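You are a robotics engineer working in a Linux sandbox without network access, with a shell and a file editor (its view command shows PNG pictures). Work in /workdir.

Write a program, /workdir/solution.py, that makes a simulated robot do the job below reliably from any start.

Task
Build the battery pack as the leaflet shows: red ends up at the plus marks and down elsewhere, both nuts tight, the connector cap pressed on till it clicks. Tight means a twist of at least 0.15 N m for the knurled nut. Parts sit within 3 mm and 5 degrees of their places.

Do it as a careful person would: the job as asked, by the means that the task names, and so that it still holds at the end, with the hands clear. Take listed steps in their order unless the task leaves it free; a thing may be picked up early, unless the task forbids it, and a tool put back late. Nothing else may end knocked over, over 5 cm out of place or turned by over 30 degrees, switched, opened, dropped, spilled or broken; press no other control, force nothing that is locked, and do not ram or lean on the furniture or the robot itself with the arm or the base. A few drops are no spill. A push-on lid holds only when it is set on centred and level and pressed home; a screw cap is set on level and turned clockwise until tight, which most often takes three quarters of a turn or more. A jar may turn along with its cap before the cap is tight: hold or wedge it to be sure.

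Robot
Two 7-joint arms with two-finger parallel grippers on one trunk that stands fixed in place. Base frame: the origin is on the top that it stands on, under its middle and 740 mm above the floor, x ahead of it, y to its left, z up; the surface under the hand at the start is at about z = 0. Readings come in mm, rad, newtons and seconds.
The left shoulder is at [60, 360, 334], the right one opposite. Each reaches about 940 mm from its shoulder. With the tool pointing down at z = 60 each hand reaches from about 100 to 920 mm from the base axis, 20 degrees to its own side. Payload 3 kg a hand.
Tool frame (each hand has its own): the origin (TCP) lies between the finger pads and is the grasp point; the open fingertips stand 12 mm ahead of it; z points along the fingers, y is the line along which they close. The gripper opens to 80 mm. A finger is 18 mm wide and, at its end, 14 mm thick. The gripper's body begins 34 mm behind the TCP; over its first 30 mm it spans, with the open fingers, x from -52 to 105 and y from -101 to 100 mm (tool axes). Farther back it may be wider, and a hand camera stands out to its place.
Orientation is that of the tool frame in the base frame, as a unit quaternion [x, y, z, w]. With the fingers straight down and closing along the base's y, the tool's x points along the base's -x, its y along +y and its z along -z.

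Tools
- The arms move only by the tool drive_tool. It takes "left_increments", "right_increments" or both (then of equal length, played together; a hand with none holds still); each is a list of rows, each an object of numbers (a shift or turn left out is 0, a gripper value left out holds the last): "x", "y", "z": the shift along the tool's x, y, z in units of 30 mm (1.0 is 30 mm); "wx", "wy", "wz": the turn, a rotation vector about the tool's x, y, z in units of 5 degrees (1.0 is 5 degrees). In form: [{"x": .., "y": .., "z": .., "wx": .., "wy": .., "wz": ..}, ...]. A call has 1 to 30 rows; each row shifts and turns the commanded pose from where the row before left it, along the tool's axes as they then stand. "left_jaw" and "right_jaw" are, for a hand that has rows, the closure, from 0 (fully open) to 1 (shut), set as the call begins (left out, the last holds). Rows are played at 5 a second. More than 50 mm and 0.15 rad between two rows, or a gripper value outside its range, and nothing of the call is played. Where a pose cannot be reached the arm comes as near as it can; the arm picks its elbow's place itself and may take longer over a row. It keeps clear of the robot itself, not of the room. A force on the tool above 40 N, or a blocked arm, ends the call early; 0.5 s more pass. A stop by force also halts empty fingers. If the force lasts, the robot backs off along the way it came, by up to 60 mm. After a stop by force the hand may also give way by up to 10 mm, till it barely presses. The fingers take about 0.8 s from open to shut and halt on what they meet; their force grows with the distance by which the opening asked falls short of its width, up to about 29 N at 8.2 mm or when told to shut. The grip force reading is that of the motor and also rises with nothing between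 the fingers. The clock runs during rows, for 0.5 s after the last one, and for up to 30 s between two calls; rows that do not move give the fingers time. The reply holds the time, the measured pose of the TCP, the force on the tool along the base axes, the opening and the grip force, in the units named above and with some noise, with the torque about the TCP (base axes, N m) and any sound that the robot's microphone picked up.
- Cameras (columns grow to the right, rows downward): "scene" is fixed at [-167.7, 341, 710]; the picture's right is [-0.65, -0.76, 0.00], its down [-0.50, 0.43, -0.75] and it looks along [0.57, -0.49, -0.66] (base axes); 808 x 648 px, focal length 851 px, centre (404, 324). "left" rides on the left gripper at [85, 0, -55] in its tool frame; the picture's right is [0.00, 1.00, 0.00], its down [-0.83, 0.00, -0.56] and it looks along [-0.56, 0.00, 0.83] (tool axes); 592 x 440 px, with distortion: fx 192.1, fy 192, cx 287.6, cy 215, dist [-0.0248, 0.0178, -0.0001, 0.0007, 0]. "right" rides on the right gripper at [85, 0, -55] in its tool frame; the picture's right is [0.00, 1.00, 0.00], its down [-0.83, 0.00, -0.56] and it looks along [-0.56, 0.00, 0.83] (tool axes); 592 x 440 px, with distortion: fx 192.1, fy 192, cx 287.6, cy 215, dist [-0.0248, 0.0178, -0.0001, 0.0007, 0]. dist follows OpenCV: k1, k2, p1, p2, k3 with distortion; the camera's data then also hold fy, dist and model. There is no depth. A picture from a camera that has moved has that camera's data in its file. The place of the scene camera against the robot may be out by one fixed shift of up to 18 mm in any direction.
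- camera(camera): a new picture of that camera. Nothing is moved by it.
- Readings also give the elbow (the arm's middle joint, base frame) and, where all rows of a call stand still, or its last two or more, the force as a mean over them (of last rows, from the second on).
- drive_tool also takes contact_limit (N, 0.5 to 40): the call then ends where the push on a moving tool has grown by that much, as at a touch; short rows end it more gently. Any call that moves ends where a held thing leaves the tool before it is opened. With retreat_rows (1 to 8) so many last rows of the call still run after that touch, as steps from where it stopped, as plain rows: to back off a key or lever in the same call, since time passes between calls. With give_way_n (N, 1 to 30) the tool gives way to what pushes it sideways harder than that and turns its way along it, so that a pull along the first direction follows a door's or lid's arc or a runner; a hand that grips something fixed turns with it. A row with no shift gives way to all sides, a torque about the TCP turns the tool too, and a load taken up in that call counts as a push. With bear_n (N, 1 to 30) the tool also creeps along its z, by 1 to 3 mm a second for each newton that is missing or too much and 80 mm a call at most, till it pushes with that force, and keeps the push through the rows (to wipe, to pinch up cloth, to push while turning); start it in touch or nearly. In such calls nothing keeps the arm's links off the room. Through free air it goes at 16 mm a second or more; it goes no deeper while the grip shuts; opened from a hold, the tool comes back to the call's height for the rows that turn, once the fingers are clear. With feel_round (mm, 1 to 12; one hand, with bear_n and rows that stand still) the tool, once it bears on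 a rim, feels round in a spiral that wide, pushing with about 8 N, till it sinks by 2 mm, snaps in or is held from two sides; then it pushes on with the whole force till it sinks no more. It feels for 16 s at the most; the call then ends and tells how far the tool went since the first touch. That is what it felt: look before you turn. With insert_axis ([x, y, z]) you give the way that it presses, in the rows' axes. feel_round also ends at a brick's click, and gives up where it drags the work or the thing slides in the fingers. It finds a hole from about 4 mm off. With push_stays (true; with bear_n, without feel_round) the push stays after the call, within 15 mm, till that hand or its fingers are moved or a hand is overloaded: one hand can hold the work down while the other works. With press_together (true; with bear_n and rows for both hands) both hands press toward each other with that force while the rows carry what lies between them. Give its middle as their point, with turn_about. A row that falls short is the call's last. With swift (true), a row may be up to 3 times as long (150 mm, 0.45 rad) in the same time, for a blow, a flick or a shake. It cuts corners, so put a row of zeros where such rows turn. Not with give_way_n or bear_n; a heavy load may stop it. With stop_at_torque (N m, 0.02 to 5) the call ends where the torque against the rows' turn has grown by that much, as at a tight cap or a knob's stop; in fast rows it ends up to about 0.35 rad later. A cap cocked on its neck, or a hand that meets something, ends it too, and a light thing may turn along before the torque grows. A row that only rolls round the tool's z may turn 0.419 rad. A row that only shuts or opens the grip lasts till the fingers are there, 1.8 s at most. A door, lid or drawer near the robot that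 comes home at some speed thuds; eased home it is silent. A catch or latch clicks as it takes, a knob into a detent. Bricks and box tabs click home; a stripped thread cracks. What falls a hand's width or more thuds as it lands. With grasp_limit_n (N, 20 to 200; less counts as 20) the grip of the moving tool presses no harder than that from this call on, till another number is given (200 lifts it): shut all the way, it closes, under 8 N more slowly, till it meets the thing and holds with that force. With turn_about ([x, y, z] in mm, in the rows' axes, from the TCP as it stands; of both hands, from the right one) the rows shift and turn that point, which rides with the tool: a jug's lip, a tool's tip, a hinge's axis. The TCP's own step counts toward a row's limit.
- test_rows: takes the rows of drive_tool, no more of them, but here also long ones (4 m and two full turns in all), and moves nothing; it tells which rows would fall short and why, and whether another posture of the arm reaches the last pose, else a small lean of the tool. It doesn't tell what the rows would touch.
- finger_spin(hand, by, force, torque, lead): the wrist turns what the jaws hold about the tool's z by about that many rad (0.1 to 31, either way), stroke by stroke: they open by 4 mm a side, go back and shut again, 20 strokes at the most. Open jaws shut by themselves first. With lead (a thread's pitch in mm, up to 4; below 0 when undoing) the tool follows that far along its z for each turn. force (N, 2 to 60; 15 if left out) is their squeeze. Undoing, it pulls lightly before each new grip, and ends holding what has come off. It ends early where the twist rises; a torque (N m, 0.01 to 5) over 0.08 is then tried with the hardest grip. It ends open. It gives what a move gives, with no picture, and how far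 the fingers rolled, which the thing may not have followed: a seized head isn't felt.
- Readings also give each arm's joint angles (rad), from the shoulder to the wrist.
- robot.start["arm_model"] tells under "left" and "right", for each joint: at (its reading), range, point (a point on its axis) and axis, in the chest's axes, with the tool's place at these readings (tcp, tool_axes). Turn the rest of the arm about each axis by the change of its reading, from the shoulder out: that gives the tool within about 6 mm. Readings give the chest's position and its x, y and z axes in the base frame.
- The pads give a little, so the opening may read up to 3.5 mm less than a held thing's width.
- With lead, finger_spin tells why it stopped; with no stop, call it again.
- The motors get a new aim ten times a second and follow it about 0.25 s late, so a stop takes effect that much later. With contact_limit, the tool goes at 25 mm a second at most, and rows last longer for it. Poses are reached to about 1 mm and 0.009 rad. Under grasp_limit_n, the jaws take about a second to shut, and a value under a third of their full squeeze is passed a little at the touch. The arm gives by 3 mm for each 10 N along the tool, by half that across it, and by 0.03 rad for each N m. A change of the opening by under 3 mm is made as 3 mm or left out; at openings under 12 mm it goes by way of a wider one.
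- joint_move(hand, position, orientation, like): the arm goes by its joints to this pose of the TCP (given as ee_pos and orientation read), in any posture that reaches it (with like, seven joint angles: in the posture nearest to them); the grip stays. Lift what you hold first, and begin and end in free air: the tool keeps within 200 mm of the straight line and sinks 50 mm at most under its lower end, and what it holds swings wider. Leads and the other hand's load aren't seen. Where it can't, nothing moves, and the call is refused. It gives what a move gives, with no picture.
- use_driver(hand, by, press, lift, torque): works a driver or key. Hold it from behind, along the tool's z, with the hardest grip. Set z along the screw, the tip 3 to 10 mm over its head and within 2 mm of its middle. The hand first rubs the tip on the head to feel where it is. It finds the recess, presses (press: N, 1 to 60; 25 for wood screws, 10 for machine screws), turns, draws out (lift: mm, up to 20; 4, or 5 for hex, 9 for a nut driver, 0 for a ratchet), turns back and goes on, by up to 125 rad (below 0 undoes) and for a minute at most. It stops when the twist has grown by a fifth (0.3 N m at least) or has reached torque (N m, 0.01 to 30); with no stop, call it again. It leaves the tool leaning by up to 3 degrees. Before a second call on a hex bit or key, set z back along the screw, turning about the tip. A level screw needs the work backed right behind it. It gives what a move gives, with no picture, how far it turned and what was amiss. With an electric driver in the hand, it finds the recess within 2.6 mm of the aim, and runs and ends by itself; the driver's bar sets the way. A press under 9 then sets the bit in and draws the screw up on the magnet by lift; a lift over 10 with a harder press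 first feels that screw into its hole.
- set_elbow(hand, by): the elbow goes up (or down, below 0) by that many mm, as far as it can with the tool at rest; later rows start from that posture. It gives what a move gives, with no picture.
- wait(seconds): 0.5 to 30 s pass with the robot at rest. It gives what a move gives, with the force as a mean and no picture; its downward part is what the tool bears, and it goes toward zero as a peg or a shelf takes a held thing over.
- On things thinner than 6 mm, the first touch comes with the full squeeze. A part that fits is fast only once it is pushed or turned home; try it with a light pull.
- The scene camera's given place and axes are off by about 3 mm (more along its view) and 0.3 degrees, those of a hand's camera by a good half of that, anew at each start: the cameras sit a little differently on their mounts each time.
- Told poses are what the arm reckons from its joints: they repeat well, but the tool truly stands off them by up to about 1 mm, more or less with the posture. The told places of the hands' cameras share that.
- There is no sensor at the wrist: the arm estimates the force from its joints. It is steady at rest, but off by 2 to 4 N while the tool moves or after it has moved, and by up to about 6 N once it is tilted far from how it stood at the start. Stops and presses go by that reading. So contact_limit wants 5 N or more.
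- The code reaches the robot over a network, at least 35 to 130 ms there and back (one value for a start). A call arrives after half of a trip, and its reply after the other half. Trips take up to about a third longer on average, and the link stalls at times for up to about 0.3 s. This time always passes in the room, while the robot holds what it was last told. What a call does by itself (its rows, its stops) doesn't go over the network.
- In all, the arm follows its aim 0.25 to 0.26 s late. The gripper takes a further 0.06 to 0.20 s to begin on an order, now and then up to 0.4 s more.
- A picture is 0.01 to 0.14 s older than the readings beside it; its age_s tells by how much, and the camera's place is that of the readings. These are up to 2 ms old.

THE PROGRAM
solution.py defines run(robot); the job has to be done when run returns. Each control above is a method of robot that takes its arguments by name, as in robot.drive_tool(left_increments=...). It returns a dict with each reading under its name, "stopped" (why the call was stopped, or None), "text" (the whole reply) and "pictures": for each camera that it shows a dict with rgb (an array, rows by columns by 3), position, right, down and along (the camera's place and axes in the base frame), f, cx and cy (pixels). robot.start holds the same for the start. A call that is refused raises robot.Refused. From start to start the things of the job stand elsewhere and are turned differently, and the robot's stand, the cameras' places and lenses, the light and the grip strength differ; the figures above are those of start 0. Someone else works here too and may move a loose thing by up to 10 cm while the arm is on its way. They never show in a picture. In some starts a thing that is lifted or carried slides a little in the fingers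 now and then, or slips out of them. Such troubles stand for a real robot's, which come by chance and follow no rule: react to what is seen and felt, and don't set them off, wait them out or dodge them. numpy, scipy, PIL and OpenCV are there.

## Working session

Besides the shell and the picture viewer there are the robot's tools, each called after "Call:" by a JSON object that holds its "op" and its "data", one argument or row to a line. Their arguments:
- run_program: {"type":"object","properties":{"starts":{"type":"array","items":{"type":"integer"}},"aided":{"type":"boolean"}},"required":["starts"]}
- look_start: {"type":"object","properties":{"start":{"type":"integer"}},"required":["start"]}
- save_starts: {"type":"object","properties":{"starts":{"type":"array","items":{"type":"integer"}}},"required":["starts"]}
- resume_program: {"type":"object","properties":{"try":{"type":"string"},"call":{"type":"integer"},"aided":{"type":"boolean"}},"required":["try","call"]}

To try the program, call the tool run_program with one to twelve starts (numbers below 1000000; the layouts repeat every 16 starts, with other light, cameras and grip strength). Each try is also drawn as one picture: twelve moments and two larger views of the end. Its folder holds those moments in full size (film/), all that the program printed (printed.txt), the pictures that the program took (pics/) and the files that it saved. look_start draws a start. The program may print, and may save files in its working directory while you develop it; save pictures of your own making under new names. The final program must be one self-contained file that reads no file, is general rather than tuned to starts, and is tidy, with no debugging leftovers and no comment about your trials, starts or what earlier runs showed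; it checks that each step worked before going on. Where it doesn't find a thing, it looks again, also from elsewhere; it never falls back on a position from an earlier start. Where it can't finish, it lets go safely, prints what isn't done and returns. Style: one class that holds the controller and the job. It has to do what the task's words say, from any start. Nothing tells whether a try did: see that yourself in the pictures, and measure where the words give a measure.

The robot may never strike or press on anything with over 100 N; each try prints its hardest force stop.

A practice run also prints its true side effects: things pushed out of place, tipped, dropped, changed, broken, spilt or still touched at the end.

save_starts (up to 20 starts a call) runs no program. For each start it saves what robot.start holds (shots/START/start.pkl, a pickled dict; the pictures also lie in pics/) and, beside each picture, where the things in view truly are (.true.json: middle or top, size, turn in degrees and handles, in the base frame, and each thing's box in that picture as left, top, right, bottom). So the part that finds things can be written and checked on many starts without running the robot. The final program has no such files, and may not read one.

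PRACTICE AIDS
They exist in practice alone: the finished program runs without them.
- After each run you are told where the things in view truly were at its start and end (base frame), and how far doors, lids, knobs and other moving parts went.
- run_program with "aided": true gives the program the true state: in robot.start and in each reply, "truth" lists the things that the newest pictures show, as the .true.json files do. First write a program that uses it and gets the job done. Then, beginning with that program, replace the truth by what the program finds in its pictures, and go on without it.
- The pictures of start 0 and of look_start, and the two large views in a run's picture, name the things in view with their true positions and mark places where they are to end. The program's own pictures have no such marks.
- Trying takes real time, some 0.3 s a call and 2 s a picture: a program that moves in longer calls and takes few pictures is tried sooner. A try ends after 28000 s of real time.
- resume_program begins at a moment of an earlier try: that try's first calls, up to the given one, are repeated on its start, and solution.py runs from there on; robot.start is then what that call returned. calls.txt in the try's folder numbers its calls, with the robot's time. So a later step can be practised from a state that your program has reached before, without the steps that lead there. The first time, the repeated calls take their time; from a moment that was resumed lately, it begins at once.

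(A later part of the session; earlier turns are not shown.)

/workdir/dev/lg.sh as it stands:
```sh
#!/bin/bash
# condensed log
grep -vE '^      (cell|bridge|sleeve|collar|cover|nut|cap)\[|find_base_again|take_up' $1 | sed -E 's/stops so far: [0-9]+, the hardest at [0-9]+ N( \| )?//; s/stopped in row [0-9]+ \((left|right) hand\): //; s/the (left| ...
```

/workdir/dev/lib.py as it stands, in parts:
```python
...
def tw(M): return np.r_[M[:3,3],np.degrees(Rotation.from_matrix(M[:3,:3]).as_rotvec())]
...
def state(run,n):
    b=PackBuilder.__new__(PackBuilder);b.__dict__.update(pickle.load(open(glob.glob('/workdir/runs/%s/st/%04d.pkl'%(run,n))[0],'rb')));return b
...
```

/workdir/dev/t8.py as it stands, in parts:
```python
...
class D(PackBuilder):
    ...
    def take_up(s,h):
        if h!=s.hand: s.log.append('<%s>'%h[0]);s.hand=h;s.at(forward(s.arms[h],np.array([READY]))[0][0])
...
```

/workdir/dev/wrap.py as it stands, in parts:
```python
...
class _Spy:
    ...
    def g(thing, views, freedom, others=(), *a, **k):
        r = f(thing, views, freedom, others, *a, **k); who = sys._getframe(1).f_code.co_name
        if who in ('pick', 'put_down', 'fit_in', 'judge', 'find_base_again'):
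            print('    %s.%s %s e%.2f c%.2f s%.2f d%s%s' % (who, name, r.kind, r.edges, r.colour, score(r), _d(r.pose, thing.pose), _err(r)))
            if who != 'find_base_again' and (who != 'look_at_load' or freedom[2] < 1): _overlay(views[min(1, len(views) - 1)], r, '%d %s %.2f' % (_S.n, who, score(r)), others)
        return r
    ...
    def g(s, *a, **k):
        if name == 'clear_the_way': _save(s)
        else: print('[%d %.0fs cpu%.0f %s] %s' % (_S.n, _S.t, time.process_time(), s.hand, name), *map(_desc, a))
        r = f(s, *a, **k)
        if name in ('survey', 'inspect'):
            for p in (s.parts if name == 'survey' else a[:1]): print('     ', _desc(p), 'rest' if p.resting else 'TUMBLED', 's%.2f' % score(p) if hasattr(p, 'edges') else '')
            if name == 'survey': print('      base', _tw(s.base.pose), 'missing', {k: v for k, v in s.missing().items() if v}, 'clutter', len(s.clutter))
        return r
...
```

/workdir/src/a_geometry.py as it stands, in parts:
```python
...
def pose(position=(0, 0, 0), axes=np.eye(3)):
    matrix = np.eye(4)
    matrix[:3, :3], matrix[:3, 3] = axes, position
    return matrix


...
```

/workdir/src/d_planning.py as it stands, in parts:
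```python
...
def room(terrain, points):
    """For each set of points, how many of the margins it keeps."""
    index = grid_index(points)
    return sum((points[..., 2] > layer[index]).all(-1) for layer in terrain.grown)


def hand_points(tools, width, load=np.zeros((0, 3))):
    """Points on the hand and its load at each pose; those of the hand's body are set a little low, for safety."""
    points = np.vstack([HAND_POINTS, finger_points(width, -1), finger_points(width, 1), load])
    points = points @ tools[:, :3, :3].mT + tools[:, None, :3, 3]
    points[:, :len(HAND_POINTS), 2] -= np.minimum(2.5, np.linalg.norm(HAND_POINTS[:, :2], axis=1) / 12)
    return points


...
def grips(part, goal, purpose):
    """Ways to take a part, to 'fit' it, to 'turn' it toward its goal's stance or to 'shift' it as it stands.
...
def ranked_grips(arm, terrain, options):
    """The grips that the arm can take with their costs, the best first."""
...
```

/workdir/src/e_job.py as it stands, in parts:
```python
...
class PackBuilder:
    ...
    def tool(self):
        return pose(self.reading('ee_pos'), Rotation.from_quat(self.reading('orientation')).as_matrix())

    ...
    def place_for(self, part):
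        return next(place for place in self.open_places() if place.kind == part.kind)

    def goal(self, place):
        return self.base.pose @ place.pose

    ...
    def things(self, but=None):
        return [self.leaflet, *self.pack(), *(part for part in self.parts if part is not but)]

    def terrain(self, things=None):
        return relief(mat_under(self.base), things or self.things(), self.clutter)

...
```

View /workdir/runs/035_start39/film.png

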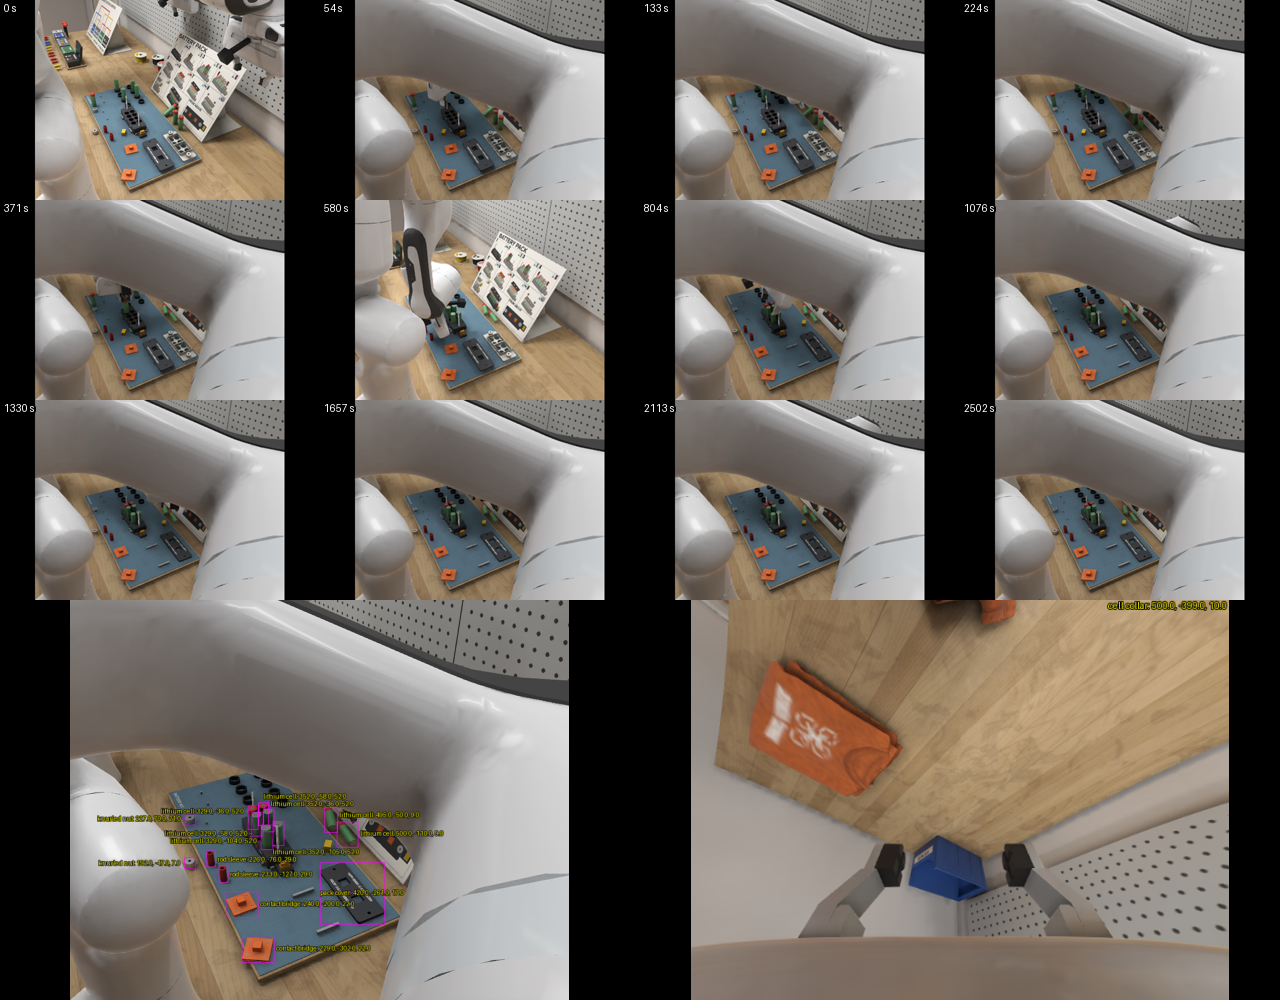

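```bash
cd /workdir/dev; cat t8.py; cat > t39.py <<'E'
exec(open('t8.py').read().split('for s in map')[0])
s=state('035_start39',490);b=D(R);b.log=[]
b.base,b.leaflet,b.parts,b.clutter,b.steps=s.base,s.leaflet,s.parts,s.clutter,s.steps;b.take_up('left')
print('leaflet',tw(b.leaflet.pose))
for p in b.parts:
    if p.kind!='cell':continue
    print(p.pose[:3,3],p.pose[:3,2])
    T=b.terrain(b.things(p))
    for purpose in ('turn','shift'):
        G=grips(p,b.goal(b.place_for(p)),purpose)
        r=np.array([room(T,hand_points(g.tool[None],g.opening))[0] for g in G])
        print(purpose,len(G),np.bincount(r),[len(ranked_grips(a,T,G)) for a in b.arms.values()])
T=b.terrain();im=np.clip(np.maximum(T.heights,T.floor)*2.5,0,255).astype(np.uint8)[::-1,::-1]
cv2.imwrite('/workdir/v/t.png',cv2.resize(cv2.applyColorMap(im[80:480,400:900],cv2.COLORMAP_TURBO),None,fx=2,fy=2,interpolation=cv2.INTER_NEAREST))
E
OMP_NUM_THREADS=1 timeout 500 python t39.py
```

```text
# offline dry run of the planner on true layouts
from lib import *
import json,os
st=pickle.load(open('/workdir/shots/0/start.pkl','rb'))
class R: start=st
CAPS={0:(176,-173,7.5,180,83),2:(147,-53,7,90,135),8:(190,-116,10.5,-1,-10),10:(193,-99,7.5,0,30)}
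def world(s):
    T={}
    for f in glob.glob('/workdir/shots/%d/pics/*.true.json'%s):
        for t in json.load(open(f))['things']: T[(t['name'],tuple(t['centre']))]=t
    cov=[t for t in T.values() if t['name'].endswith('cover')][0]['centre']
    if os.path.exists('world%d.pkl'%s):
        base,lf,parts,cl=pickle.load(open('world%d.pkl'%s,'rb'))
        P=[]
        for p in parts:
            q=thing_at(p.kind,p.pose);q.resting=p.resting;P.append(q)
            if p.kind=='cap':
                if s==0:q.pose=q.pose@pose(axes=turn('y',180))
                if s in(2,10):q.pose=q.pose@pose(axes=turn('y',90))
        return base,lf,P,cl
    base=thing_at('base',pose((cov[0]-4,cov[1]+202,40.5),turn('z',-90)));mat=mat_under(base)
    lf=thing_at('leaflet',pose((base.pose[0,3]+175,base.pose[1,3],0),turn('zx',(-90,60))));P=[]
    for t in T.values():
        k=t['name'].split()[-1];c=np.array(t['centre'],float)
        if t['tilt'] in(0,180,90):
            up={0:(0,0,1),180:(0,0,-1),90:(1,0,0)}[t['tilt']]
            M=standing(k,up,t['yaw']+90*(t['tilt']==90),np.r_[c[:2],0]);M[2,3]+=14*(c[2]-M[2,3]>7)+8*(k=='cover')
        else: M=pose(c,turn('yz',(-t['tilt'],t['yaw'])))
        P.append(thing_at(k,M))
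    P.append(thing_at('cap',standing('cap',(0,0,1),40,np.array([base.pose[0,3]-70,base.pose[1,3]-10,14.]))))
    return base,lf,P,np.zeros((0,3))
class D(PackBuilder):
    def can_drive(s,p): return len(p)<=30
    def take_up(s,h):
        if h!=s.hand: s.log.append('<%s>'%h[0]);s.hand=h;s.at(forward(s.arms[h],np.array([READY]))[0][0])
    def at(s,M):
        s.aim=M;s.reply=dict(s.reply);s.reply[s.hand+'_joint angles']=inverse(s.arms[s.hand],M[None])[0][0];s.reply[s.hand+'_width']=30
    def pick(s,part,grip,path): s.g=grip;s.p=part;s.forget(part);return True
    def d(s,M): return '%d/%d'%(np.degrees(heading(M)),np.degrees(np.arcsin(M[2,0])))
    def fit_in(s,place,t): part=s.p;place.filled=True;M=t@np.linalg.inv(s.g.held);s.log.append(part.kind[:3]+('(%s>%s)'%(s.d(s.g.tool),s.d(M)) if part.kind in('cap',) else ''));s.at(shifted(M,40*UP))
    def put_down(s,t):
        part=s.p
        M=t@np.linalg.inv(s.g.held);s.log.append('[%s %s %s > %s %s]'%(part.kind,part.pose[:3,3].astype(int),s.d(s.g.tool),t[:3,3].astype(int),s.d(M)))
        part.pose=settled(s.g,t).pose;part.resting=True;part.moves+=1;part.checked=False;s.parts.append(part);s.at(shifted(M,40*UP))
cnt=[0,0]
_lo=PackBuilder.leads_on
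def lo(s,*a):
    r=_lo(s,*a);cnt[not r]+=1;return r
D.leads_on=lo
_tt=PackBuilder.try_to
def tt(s,*a):
    cnt[:]=0,0;t=time.process_time();r=_tt(s,*a)
    if cnt[1]>3 or time.process_time()-t>8: s.log.append('{%s %s %s no%d %.0fs}'%(a[0],a[1].kind,r,cnt[1],time.process_time()-t))
    return r
D.try_to=tt
def dry(b,name):
    t0=time.time()
    try:
        for k in range(45):
            if not b.step_due() or time.time()-t0>150:break
            if not b.clear_the_way(): b.work_on(b.step_due())
    except RuntimeError as e: b.log.append('FAIL %s'%e)
    print(name,'%.0fs'%(time.time()-t0),'LEFT %d'%len(b.open_places()) if b.step_due() else 'OK',' '.join(b.log),flush=True)
for s in map(int,sys.argv[1:]):
    b=D(R);b.log=[];b.base,b.leaflet,b.parts,b.clutter=world(s);b.steps=leaflet_steps([1,0,1,0]);b.take_up('left');dry(b,s)
leaflet [516.91 -69.36   0.    46.76 -46.68 -80.86]
[495.28 -49.35   9.  ] [ 0.36  0.93 -0.  ]
turn 84 [84] [0, 0]
shift 2760 [2760] [0, 0]
[ 500.95 -109.68    9.  ] [0.11 0.99 0.  ]
turn 84 [84] [0, 0]
shift 2760 [2760] [0, 0]
```

View /workdir/v/t.png

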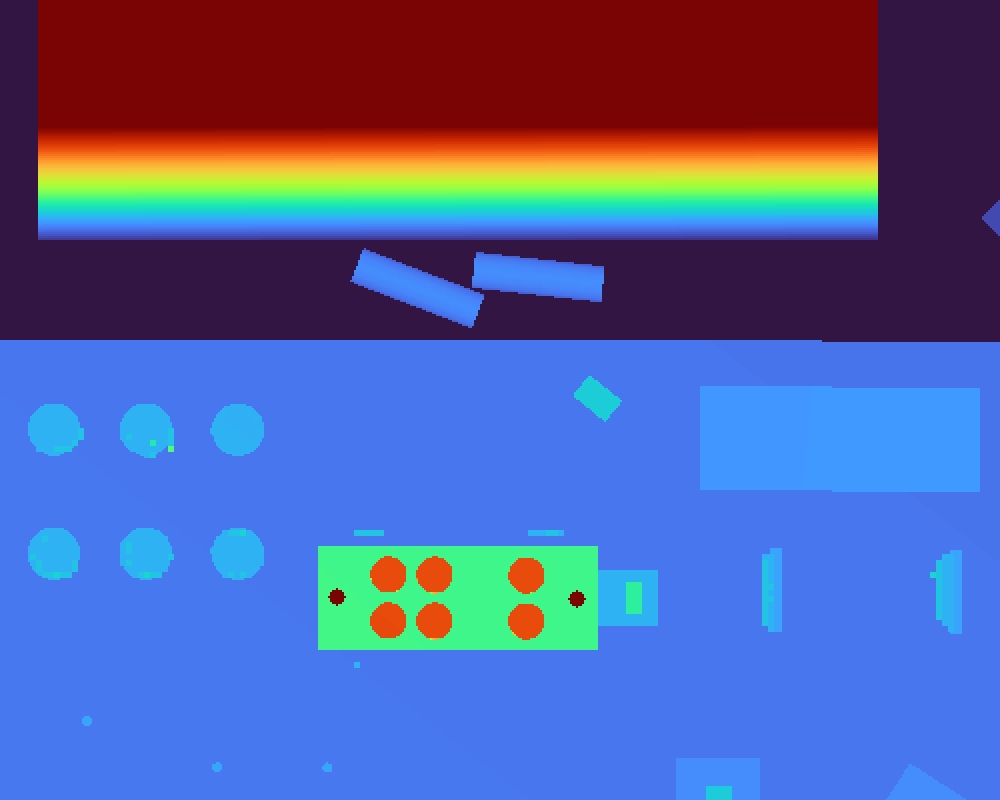

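```bash
cd /workdir; cp solution.py dev/solution_035.py; cat > solution.py <<'E'
def show(tag,r): print(tag,r['left_ee_pos'],'F',r['left_ft_force'],'T',r['left_ft_torque'],'w',r['left_width'],'g',r['left_grasp_force'],r['stopped'], [l for l in r['text'].split('\n') if 'roll' in l or 'strokes' in l])
def run(robot):
    show('0',robot.start)
    r=robot.drive_tool(left_increments=[{'z':.1},{'z':.1},{'z':0.}]);show('down',r)
    for k in range(2):
        r=robot.drive_tool(left_increments=[{'z':0.}],left_jaw=1);show('shut',r)
        r=robot.drive_tool(left_increments=[{'wz':.3}]*20,stop_at_torque=.2);show('twist',r)
        r=robot.wait(seconds=.5);show('wait',r)
        r=robot.drive_tool(left_increments=[{'wz':.4}]*5+[{'z':0.}]*2);show('more',r)
        r=robot.drive_tool(left_increments=[{'z':0.}],left_jaw=.62);show('open',r)
    r=robot.finger_spin(hand='left',by=6,lead=.8,torque=.25,force=60);show('spin60',r)
    r=robot.finger_spin(hand='left',by=-1.5,lead=-.8,force=60);show('undo',r)
    r=robot.finger_spin(hand='left',by=12,lead=.8,torque=.25);show('redo',r)
E
```

```text
(no output)
```

Call:
{"op": "resume_program", "data": {
  "try": "runs/035_start38",
  "call": 1039
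}}

```text
start 38: the program ran to its end; ended at 2004 s after 14 calls; force stops 0; side effects: none; picture: runs/036_start38/film.png
truly, at the start (base frame, mm): lithium cell middle [362.0, 178.0, 47.0], turned -90.0 degrees; lithium cell middle [177.0, 67.0, 9.0], turned -76.0 degrees; lithium cell middle [438.0, -65.0, 47.0], turned -50.0 degrees; lithium cell middle [424.0, 132.0, 47.0], turned 120.0 degrees; lithium cell middle [362.0, 86.0, 47.0], turned -170.0 degrees; lithium cell middle [424.0, 86.0, 47.0], turned -100.0 degrees; lithium cell middle [503.0, 55.0, 9.0], turned -90.0 degrees; lithium cell middle [464.0, 148.0, 47.0], turned -35.0 degrees; rod sleeve middle [405.0, 229.0, 15.0], turned -35.0 degrees; contact bridge middle [189.0, -260.0, 15.0], turned 96.0 degrees; rod sleeve middle [275.0, 199.0, 29.0], turned -173.0 degrees; contact bridge middle [220.0, -88.0, 22.0], turned 99.0 degrees; cell collar middle [444.0, -203.0, 24.0], turned -85.0 degrees; pack cover middle [344.0, -272.0, 25.0], turned -90.0 degrees; knurled nut middle [265.0, 43.0, 21.0], turned -73.0 degrees; knurled nut middle [197.0, 14.0, 7.0], turned -12.0 degrees
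truly, at the end (base frame, mm): lithium cell middle [328.0, -104.0, 52.0], turned -105.0 degrees; lithium cell middle [352.0, -36.0, 52.0], turned -51.0 degrees; lithium cell middle [351.0, -104.0, 52.0], turned 106.0 degrees; lithium cell middle [352.0, -59.0, 52.0], turned 174.0 degrees; lithium cell middle [329.0, -58.0, 52.0], turned -130.0 degrees; lithium cell middle [351.0, -81.0, 52.0], turned 126.0 degrees; lithium cell middle [329.0, -35.0, 52.0], turned -35.0 degrees; rod sleeve middle [340.0, -10.0, 55.0], turned -64.0 degrees; cell collar middle [340.0, -70.0, 80.0], turned -91.0 degrees; pack cover middle [340.0, -70.0, 93.0], turned -91.0 degrees; connector cap middle [274.0, -191.0, 22.0], turned 161.0 degrees; cell holder middle [340.0, -84.0, 60.0], turned -91.0 degrees; battery kit board middle [340.0, -70.0, 13.0], turned -90.0 degrees; battery kit leaflet middle [606.0, -191.0, 133.0], turned -91.0 degrees; orange crew t-shirt middle [98.0, -650.0, 30.0], its own corners (two of the hem, then the upper outer ends) [[21.0, -629.0, 2.0], [87.0, -679.0, 5.0], [86.0, -736.0, 1.0], [43.0, -561.0, 1.0]], the middle of its top edge [197.0, -675.0, 9.0], 18% lying open; folded orange t-shirt middle [90.0, -1073.0, 31.0], turned -89.0 degrees
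0 [339.5, -128.7, 117.4] F [-1.1, -1.7, 2.3] T [-0.03, -0.23, -0.04] w 30.7 g 0.0 it turns too hard, or the strokes slip, at about 0.22 N m ['fingers rolled: 8.727', 'strokes: 5', 'stopped: it turns too hard, or the strokes slip, at about 0.22 N m']
down [339.4, -128.9, 111.4] F [-0.2, 0.0, 2.2] T [-0.1, -0.17, 0.14] w 30.7 g 0.1 None []
shut [339.7, -129.0, 111.4] F [0.4, -0.4, 2.0] T [-0.1, -0.21, 0.13] w 19.1 g 24.7 None []
twist [339.7, -128.9, 111.4] F [-0.7, 0.4, 1.5] T [-0.13, -0.14, 0.14] w 19.1 g 24.6 stopped in row 2 (left hand): the torque grew by the amount asked; the commanded pose is now the measured one []
wait [339.7, -128.9, 111.4] F [-0.5, 0.2, 1.3] T [-0.13, -0.12, 0.15] w 19.1 g 25.1 None []
more [340.0, -128.6, 111.4] F [-2.5, -2.2, 1.1] T [0.06, -0.26, 0.23] w 19.1 g 24.6 None []
open [339.9, -128.6, 111.3] F [-2.1, 0.0, 0.5] T [-0.14, -0.25, 0.08] w 30.4 g 0.1 None []
shut [340.0, -128.7, 111.3] F [-2.2, -0.3, 0.5] T [-0.11, -0.25, 0.09] w 19.1 g 25.1 None []
twist [345.0, -127.1, 113.6] F [-3.9, -8.0, -0.3] T [0.12, 0.0, -0.13] w 18.8 g 25.9 None []
wait [345.0, -127.0, 113.8] F [-4.3, -7.5, -0.2] T [0.13, -0.03, -0.1] w 18.8 g 24.5 None []
more [345.0, -126.9, 113.9] F [-4.1, -7.3, -0.2] T [0.13, -0.02, -0.11] w 18.8 g 25.2 None []
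open [345.0, -127.2, 113.7] F [-1.0, -1.8, 0.4] T [0.06, -0.32, -0.25] w 30.0 g 0.0 None []
spin60 [338.9, -130.4, 116.8] F [-0.1, -0.4, 1.5] T [-0.12, -0.06, 0.08] w 30.0 g 0.0 None ['fingers rolled: 5.184', 'strokes: 8']
undo [338.8, -130.0, 117.1] F [-3.2, -1.0, 0.8] T [0.02, -0.35, -0.02] w 30.7 g 0.0 None ['fingers rolled: -1.501', 'strokes: 3']
redo [339.3, -129.5, 118.4] F [0.5, -0.5, 1.2] T [-0.05, -0.14, 0.09] w 31.0 g 0.1 None ['fingers rolled: 12.008', 'strokes: 5']
```

```bash
cd /workdir; dev/lg.sh runs/035_start38/log.txt | grep -B12 -A22 "Setback: no" | cut -c1-150
```

```text
[334 480s left] pick cell[178.5 67. 9. ] up[1. 0. -0.] grip([178.5 67. 15.2] 178/15 w18 o30 c0.3) 
 pick.refit cell e0.64 c0.62 s0.47 d[-0.7 0.2 0. 0. 0 -0.9]
[347 511s left] put_down [300. 80. 23.]
 held cell s0.43 d[0.1 -0.4 -0.1 0. 0 0. ]
 drive_ [300.3 80.1 29.7] F [-1.2, -0.5, 0.8] w 17.5 touch
 put_down.refit cell e0.67 c0.64 s0.50 d[0.8 0.2 0 0. 0 0.5]
[358 524s left] pick cell[300.8 80.2 23. ] up[1. 0. -0.] grip([298.8 80.2 30.1] -179/45 w18 o30 c4.7) 
 pick.refit cell e0.69 c0.94 s0.66 d[0.3 -0.2 0. 0 0. 0.2]
[369 546s left] put_down [320. 140. 46.5]
 test: left hand would fall short: row 2, 3, 4 (row 2: joint 3, 7 at its end (1 is at the shoulder); short by 28.0 mm and 0.646 rad; another posture o
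 test: left hand would fall short: row 2, 3, 4 (row 2: joint 6, 7 at its end (1 is at the shoulder); short by 163.0 mm and 0.768 rad; another posture 
 test: left hand would fall short: row 2, 3, 4, 5, 6 (row 2: joint 6, 7 at its end (1 is at the shoulder); short by 128.0 mm and 0.0 rad; another post
Setback: no way is found for the cell
[372 546s left] recover
[372 546s left] set_aside
[374 549s left] put_down [320. 140. 46.5]
 held cell s0.56 d[0.3 -0.2 -0.2 0 0 0 ]
 drive_ [322.9 146.1 47.7] F [-0.8, 0.6, 1.2] w 17.5 touch
 put_down.refit cell e0.58 c0.88 s0.53 d[0.4 0.8 0 0. 0. 0 ]
[383 564s left] withdraw
[386 570s left] survey 
 base [340.7 -70. 40.5 0 0. -90.1] missing {} clutter 7440
[413 588s left] pick cell[320.4 140.8 46.5] up[0 0. 1.] grip([320.4 140.8 81. ] -29/0 w18 o30 c0.0) 
 pick.refit cell e0.63 c0.95 s0.61 d[-0.6 0.5 0 0 0 0. ]
[423 612s left] fit_in cell[11.5 -11.5 11.5] [329.2 -81.4 63. ]
 held cell s0.65 d[0.5 0.4 -0.4 0 0. 0 ]
 fit_in.fit base e0.61 c0.92 s0.58 d[-0.6 -0.1 0. 0 0. 0 ]
[435 628s left] confirm cell[11.5 -11.5 11.5]
 judge.fit cell e0.79 c0.94 s0.76 d[-0.7 1. 0 0 0. 0. ]
[438 628s left] pick cell[519.8 140.4 9. ] up[1. 0 -0.] grip([519.8 140.4 13.3] -75/0 w18 o30 c0.0) 
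 pick.refit cell e0.66 c0.59 s0.47 d[0.1 0. 0 0. 0. 0.2]
[448 650s left] put_down [520. 120. 9.]
 held cell s0.37 d[0.4 0.2 -0.2 0. 0. 0 ]
 drive_ [519. 119.8 13.3] F [1.0, 0.7, -0.3] w 17.2 touch
 put_down.refit cell e0.68 c0.54 s0.46 d[-0.3 -0.1 0 0. 0. 0.8]
--
[562 825s right] pick sleeve[275.4 198.6 28.3] up[0. 0. 1.] grip([275.4 198.6 36.6] -126/0 w12 o24 c0.0) 
 pick.refit sleeve e0.81 c0.95 s0.78 d[0.6 0.1 0 0 0. 0 ]
[574 844s right] put_down [240. 140. 28.3]
 held sleeve s0.64 d[0.3 -0.2 0 0. 0 0 ]
 drive_ [240.3 139.7 35.9] F [-1.2, -0.9, 2.4] w 12.5 touch
 put_down.refit sleeve e0.77 c0.94 s0.74 d[0.9 -0.8 0 0 0. 0. ]
[586 857s right] pick nut[265.5 42.9 21. ] up[0 0 1.] grip([265.5 42.9 28. ] -40/4 w20 o32 c0.0) 
 pick.refit nut e0.69 c0.78 s0.58 d[0.1 0.1 0 0. 0. 0 ]
[599 884s right] put_down [300. 80. 21.]
 held nut s0.52 d[-0.1 0.2 -0.2 0. 0. 0. ]
 drive_ [300.3 79.8 27.3] F [-1.5, 0.1, 2.2] w 19.1 touch
 put_down.refit nut e0.69 c0.74 s0.57 d[1.2 -0.1 0 0 0. 0. ]
Setback: no cell can be reached
[611 899s right] recover
[611 899s right] withdraw
[627 922s right] examine cell[11.5 11.5 11.5] 0.45
 near_place cell s0.24 e0.30 d[-9.7 3.2 7.3 -0.7 -18.2 -0.1]
[627 922s right] survey 
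[652 945s right] inspect cell[519.8 139.1 9. ] up[1. 0. 0.]
 base [340.9 -70.2 40.4 0. 0. -90. ] missing {} clutter 17990
[660 977s right] pick cell[519.7 139.2 9. ] up[1. 0 0.] grip([519.7 139.2 13.3] 105/0 w18 o30 c0.0) 
 pick.refit cell e0.70 c0.96 s0.68 d[-0.2 -0.1 0. 0 0 0.1]
[672 1003s right] put_down [520. 120. 9.]
 held cell s0.62 d[0.5 -0.2 -0.2 0 0. 0. ]
 drive_ [520.3 120.6 13.2] F [-0.2, 0.8, -0.6] w 17.2 touch
 put_down.refit cell e0.61 c0.92 s0.58 d[0.6 0 0. 0 0. -0.2]
[682 1015s right] pick cell[520.6 120. 9. ] up[1. 0 0.] grip([520.5 106. 16.3] -90/34 w18 o30 c3.8) 
 pick.refit cell e0.64 c0.88 s0.59 d[0.2 -0.3 0. 0 0 -0.1]
[696 1041s right] put_down [320. 160. 46.5]
 held cell s0.65 d[0.5 -0.4 -0.6 0. 0. 0. ]
 drive_ [323.1 166.3 59.8] F [3.0, 0.7, 2.3] w 17.5 touch
 put_down.refit cell e0.58 c0.88 s0.53 d[0.6 0.6 0 0. 0. 0. ]
[708 1064s right] pick cell[320.6 160.6 46.5] up[0. 0. 1.] grip([320.6 160.6 81. ] 148/0 w18 o30 c0.0) 
 pick.refit cell e0.80 c0.86 s0.72 d[0.5 -0.9 0 0. 0. 0 ]
[718 1079s right] fit_in cell[11.5 11.5 11.5] [352.4 -81.7 62.9]
```

```bash
cd /workdir; dev/lg.sh runs/035_start38/log.txt | awk '/^\[438 /,/^\[562 /' | grep -v "held\|refit\|touch" | cut -c1-170; echo; dev/lg.sh runs/035_start32/log.txt | grep -B7 -A3 "Setback" | grep -v near_pl | cut -c1-170
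```

```text
[438 628s left] pick cell[519.8 140.4 9. ] up[1. 0 -0.] grip([519.8 140.4 13.3] -75/0 w18 o30 c0.0) 
[448 650s left] put_down [520. 120. 9.]
[459 662s left] pick cell[519.7 119.9 9. ] up[1. 0 -0.] grip([519.7 119.9 13.3] -74/0 w18 o30 c0.0) 
[473 687s left] put_down [520. 140. 9.]
[485 701s left] pick cell[520. 139.7 9. ] up[1. 0 -0.] grip([520. 139.7 13.3] -74/0 w18 o30 c0.0) 
[497 724s left] put_down [520. 120. 9.]
[507 736s left] pick cell[520.5 119.7 9. ] up[1. 0 -0.] grip([520.5 119.7 13.3] -75/0 w18 o30 c0.0) 
[521 759s left] put_down [520. 140. 9.]
[532 772s left] pick sleeve[405.3 229. 14.3] up[0. 0. 1.] grip([405.3 229. 22.6] -67/15 w12 o24 c0.3) 
[544 793s left] put_down [420. 260. 14.3]
[553 806s left] withdraw
[562 825s right] pick sleeve[275.4 198.6 28.3] up[0. 0. 1.] grip([275.4 198.6 36.6] -126/0 w12 o24 c0.0) 

[88 144s left] inspect nut[254.7 -4.6 21. ] up[0. 0 1.]
 base [339.7 -69.8 40.4 0.1 0.1 -90. ] missing {'nut': 1} clutter 40305
[94 158s left] survey 
[119 182s left] inspect nut[194.9 86.2 9.8] up[1. 0. 0.]
 base [339.7 -69.9 40.5 0. 0.1 -90.1] missing {} clutter 5590
[128 213s left] pick bridge[196.3 -369.9 7.5] up[0. 0 1.] grip([196.3 -369.9 21.8] 166/-29 w13 o30 c5.2) 
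 pick.refit bridge e0.70 c0.88 s0.64 d[0.1 0.1 0. 0 0 -0.1]
Setback: the fingers have missed the bridge
[140 246s left] recover
[140 246s left] withdraw
[143 252s left] survey 
 base [339.8 -69.9 40.5 0. 0.1 -90. ] missing {} clutter 5945
[168 271s left] withdraw
[177 308s right] pick bridge[196.4 -370. 7.5] up[0 0. 1.] grip([196.4 -370. 21.8] -30/45 w13 o23 c7.2) 
 pick.refit bridge e0.65 c0.80 s0.56 d[1.7 -0.6 0 0. 0 -0.4]
 drive_ [197.9 -370.4 27. ] F [-3.4, -0.4, -0.2] w 23.0 touch
 drive_ [197.6 -370.6 26.7] F [-1.2, -1.3, -0.2] w 23.0 touch
Setback: the fingers have met something on the way down to the bridge
[186 325s right] recover
[186 325s right] withdraw
[189 331s right] survey 
--
 held collar s0.41 d[0.2 -0.1 0.2 0.4 0. 0.1]
 fit_in.fit base e0.00 c0.00 s0.00 d[0. 0. 0. 0. 0. 0.]
 drive_ [340.1 -87.7 82.8] F [-2.1, -1.4, 2.2] w 51.6 touch
[572 838s left] confirm collar[0. 0. 39.5]
 judge.fit collar e0.62 c0.94 s0.59 d[0.1 -0.3 0. 0 0 0. ]
[575 838s left] pick bridge[247.5 -73.6 21.5] up[0. 0 1.] grip([247.5 -73.6 35.8] 144/30 w13 o25 c1.2) 
 pick.refit bridge e0.44 c0.55 s0.30 d[-0.3 0.2 0 0 0. -0.2]
Setback: the fingers have missed the bridge
[584 857s left] recover
[584 857s left] withdraw
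[601 885s left] examine bridge[-23. 0. 52.] 0.45
--
[653 964s left] pick bridge[198.1 -370.6 7.5] up[0 0. 1.] grip([198.1 -370.6 21.9] 43/40 w13 o25 c2.1) 
 drive_ [198.1 -371.1 84.7] F [-2.3, -1.6, -0.1] w 25.0 left hand out of reach, approached as far as the arm can: row 12 (row 12: the arm would meet the robot's body; sho
 pick.refit bridge e0.68 c0.87 s0.62 d[-0.9 1.4 0 0. 0. 0. ]
[667 987s left] put_down [240. -260. 21.5]
 test: left hand would fall short: row 1 (row 1: the arm would meet the robot's body; short by 78.0 mm and 0.0 rad; another posture of the arm reaches the last pose)
 test: left hand would fall short: row 1 (row 1: the arm would meet the robot's body; short by 78.0 mm and 0.0 rad; another posture of the arm reaches the last pose)
 test: left hand would fall short: row 1 (row 1: the arm would meet the robot's body; short by 78.0 mm and 0.0 rad; another posture of the arm reaches the last pose)
Setback: no way is found for the bridge
[670 987s left] recover
[670 987s left] set_aside
 drive_ [197.1 -369. 72.3] F [-2.3, -3.5, -1.3] w 13.0 left hand out of reach, approached as far as the arm can: row 3 (row 3: the arm would meet the robot's body; short 
Setback: the left arm fell short: None
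[671 989s left] recover
[671 989s left] set_aside
[673 991s left] put_down [240. -260. 21.5]
```

```bash
cd /workdir; grep -n -B9 -A3 "Setback: the fingers have missed" runs/035_start32/log.txt | cut -c1-220; sed -n '/^\[189 /,/^\[290 /p' runs/035_start32/log.txt | grep "^\[" | cut -c1-170; sed -n '/^\[601 /,/^\[653 /p' runs/035_start32/log.txt | cut -c1-170 | head -30
```

```text
51-      cover[ 343.7 -272.    25. ] up[-0.  0.  1.] rest s0.62
52-      nut[254.7  -4.7  21. ] up[-0. -0.  1.] rest s0.57
53-      nut[195.2  86.    9.8] up[1. 0. 0.] rest s0.51
54-      base [339.7 -69.9  40.5   0.    0.1 -90.1] missing {} clutter 5590
55-[126 213s cpu184 left] take_up left
56-[128 213s cpu184 left] pick bridge[ 196.3 -369.9    7.5] up[ 0. -0.  1.] grip([ 196.3 -369.9   21.8] 166/-29 w13 o30 c5.2) 
57-      drive_ [ 194.  -369.6   45.6] F [-0.6, 0.0, 0.9] w 30.4 
58-    pick.refit bridge e0.70 c0.88 s0.64 d[ 0.1  0.1  0.  -0.  -0.  -0.1]
59-      drive_ [ 196.5 -369.8   22.4] F [-1.2, -2.3, -0.9] w 30.4 
60:Setback: the fingers have missed the bridge
61-[140 246s cpu185 left] recover
62-[140 246s cpu185 left] withdraw
63-[143 252s cpu185 left] survey 
--
279-      drive_ [339.3 -87.2 121.2] F [-2.6, -1.0, -0.7] w 51.6 
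280-      drive_ [340.1 -87.7  82.8] F [-2.1, -1.4, 2.2] w 51.6 stopped in row 13 (left hand): touch
281-[572 838s cpu251 left] confirm collar[ 0.   0.  39.5]
282-    judge.fit collar e0.62 c0.94 s0.59 d[ 0.1 -0.3  0.  -0.  -0.   0. ]
283-[573 838s cpu254 left] take_up left
284-[575 838s cpu254 left] pick bridge[247.5 -73.6  21.5] up[ 0. -0.  1.] grip([247.5 -73.6  35.8] 144/30 w13 o25 c1.2) 
285-      drive_ [247.4 -73.5  57.5] F [-0.7, -0.7, 0.1] w 24.6 
286-    pick.refit bridge e0.44 c0.55 s0.30 d[-0.3  0.2 -0.  -0.   0.  -0.2]
287-      drive_ [246.5 -73.8  35.2] F [-0.4, -1.0, 0.1] w 24.6 
288:Setback: the fingers have missed the bridge
289-[584 857s cpu255 left] recover
290-[584 857s cpu255 left] withdraw
291-    find_base_again.refit base e0.58 c0.91 s0.54 d[-0.2  1.3  0.   0.   0.   0.2]
[189 331s cpu211 right] survey 
[214 350s cpu222 right] take_up right
[216 350s cpu222 right] pick cell[312.8  72.1  46.5] up[0. 0. 1.] grip([312.8  72.1  81. ] 79/0 w18 o30 c0.0) 
[226 373s cpu223 right] fit_in cell[-34.5 -11.5  11.5] [329.6 -35.9  63. ]
[238 389s cpu223 right] confirm cell[-34.5 -11.5  11.5]
[239 389s cpu224 right] take_up right
[241 389s cpu224 right] pick cell[446.4 -17.9  46.5] up[0. 0. 1.] grip([446.4 -17.9  81. ] 47/0 w18 o30 c0.0) 
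[252 402s cpu224 right] fit_in cell[-34.5  11.5  11.5] [352.6 -35.9  63. ]
[264 418s cpu225 right] confirm cell[-34.5  11.5  11.5]
[265 418s cpu225 right] take_up right
[267 418s cpu225 right] pick cell[423.6  86.   46.5] up[-0. -0. -1.] grip([423.6  86.   81. ] 101/0 w18 o30 c0.0) 
[278 434s cpu226 right] fit_in cell[-11.5 -11.5  11.5] [329.6 -58.9  63. ]
[290 450s cpu226 right] confirm cell[-11.5 -11.5  11.5]
[601 885s cpu259 left] examine bridge[-23.   0.  52.]  0.45
    near_place bridge s0.24 e0.48 d[ 2.3 -4.   6.8 -4.8  0.1  1.1]
[601 885s cpu260 left] examine bridge[23.  0. 52.]  0.45
    near_place bridge s0.25 e0.50 d[ 1.7  3.   5.4 -0.9  0.7 -0.1]
[601 885s cpu261 left] survey 
    find_base_again.refit base e0.60 c0.87 s0.55 d[ 0.1 -0.2  0.   0.   0.   0. ]
    find_base_again.refit base e0.62 c0.89 s0.57 d[ 0.1 -0.4  0.   0.   0.  -0. ]
      cap[ 174.8 -172.1    7.5] up[-0.  0. -1.] rest s0.61
      cover[ 343.7 -272.    25. ] up[-0.  0.  1.] rest s0.62
      nut[254.7  -4.7  21. ] up[-0. -0.  1.] rest s0.57
      nut[195.2  86.    9.8] up[1. 0. 0.] rest s0.51
      bridge[ 198.1 -370.6    7.5] up[-0.  0.  1.] rest s0.57
      bridge[ 268.6 -140.4   21.5] up[0. 0. 1.] rest s0.61
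      base [339.8 -69.   40.5   0.1   0.1 -90. ] missing {} clutter 40759
[626 911s cpu285 left] take_up left
[628 911s cpu285 left] pick bridge[ 268.6 -140.4   21.5] up[0. 0. 1.] grip([ 268.6 -140.4   34.8] -125/15 w13 o25 c0.3) 
      drive_ [ 268.3 -141.5   56.5] F [-0.9, 1.4, 1.4] w 25.1 
    pick.refit bridge e0.79 c0.92 s0.75 d[-0.2 -0.4  0.  -0.   0.  -0.4]
      drive_ [ 269.  -140.4   34.6] F [-0.5, 0.1, 0.7] w 25.1 
[642 954s cpu286 left] fit_in bridge[-23.   0.  52.] [339.8 -46.1  92.5]
    held bridge s0.35 d[ 0.4 -0.   0.  -0.   0.   0. ]
    fit_in.fit base e0.57 c0.89 s0.52 d[-0.1 -0.6  0.  -0.   0.  -0.1]
      drive_ [339.2 -47.4 116.8] F [-2.8, -0.1, 0.8] w 13.0 
      drive_ [339.3 -47.  104.7] F [0.1, 0.7, 1.2] w 13.0 stopped in row 5 (left hand): touch
[650 964s cpu286 left] confirm bridge[-23.   0.  52.]
    judge.fit bridge e0.54 c0.83 s0.47 d[-0.5 -0.4  0.  -0.   0.   0. ]
[651 964s cpu288 left] take_up left
[653 964s cpu288 left] pick bridge[ 198.1 -370.6    7.5] up[-0.  0.  1.] grip([ 198.1 -370.6   21.9] 43/40 w13 o25 c2.1) 
```

```bash
cd /workdir; for s in 34 46 41; do dev/lg.sh runs/035_start$s/log.txt | grep -B5 -A1 "Setback: the \(fing\|left\|right\)" | cut -c1-200; done
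```

```text
[708 1054s left] confirm cover[0. 0. 52.5]
 judge.fit cover e0.68 c0.75 s0.56 d[0.4 -0.1 0 0. 0. 0. ]
[709 1054s left] withdraw
[718 1067s right] pick nut[140.6 100.3 7. ] up[0. 0 1.] grip([140.6 100.3 14. ] 14/0 w19 o31 c0.0) 
 pick.refit nut e0.44 c0.46 s0.27 d[0. -0.6 0. 0. 0. 0. ]
Setback: the fingers have missed the nut
[728 1083s right] recover
 judge.fit sleeve e0.68 c0.94 s0.65 d[-0.5 -0.8 0. 0. 0. 0. ]
[417 572s right] pick collar[421.1 -290.8 24. ] up[0 0. 1.] grip([421.1 -290.8 27.5] 78/0 w52 o64 c0.0) 
 pick.refit collar e0.44 c0.70 s0.34 d[1.5 1.6 0 0 0. 0.2]
 drive_ [423.5 -290. 34.3] F [0.3, 0.6, 1.9] w 64.2 touch
 drive_ [423.5 -290.1 34.2] F [0.7, 0.6, 1.4] w 64.2 touch
Setback: the fingers have met something on the way down to the collar
[427 587s right] recover
 test: left hand would fall short: row 2 (row 2: the arm would meet the robot's body; short by 231.0 mm and 0.0 rad; another posture of the arm reaches the last pose)
 test: left hand would fall short: row 2 (row 2: the arm would meet the robot's body; short by 14.0 mm and 0.646 rad; another posture of the arm reaches the last pose)
 test: left hand would fall short: row 2 (row 2: the arm would meet the robot's body; short by 77.0 mm and 0.384 rad; another posture of the arm reaches the last pose)
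 test: left hand would fall short: row 2 (row 2: the arm would meet the robot's body; short by 231.0 mm and 0.0 rad; another posture of the arm reaches the last pose)
[109 150s left] inspect nut[274.6 -16.9 21. ] up[0. 0 1.]
Setback: the left arm fell short: None
[111 162s left] recover
--
 judge.fit nut e0.77 c0.89 s0.71 d[-0.5 0.7 0. 0. 0. 0 ]
[633 948s left] pick nut[180.2 100.2 7. ] up[0 0. -1.] grip([180.3 97.6 17. ] -88/39 w20 o32 c3.8) 
 pick.refit nut e0.63 c0.97 s0.61 d[0.3 -0.6 0 0 0 0 ]
 drive_ [180.9 97. 29.1] F [1.8, -1.3, 1.4] w 31.0 touch
 drive_ [181. 96.7 29.1] F [2.7, 0.9, 1.7] w 31.0 touch
Setback: the fingers have met something on the way down to the nut
[642 974s left] recover
```

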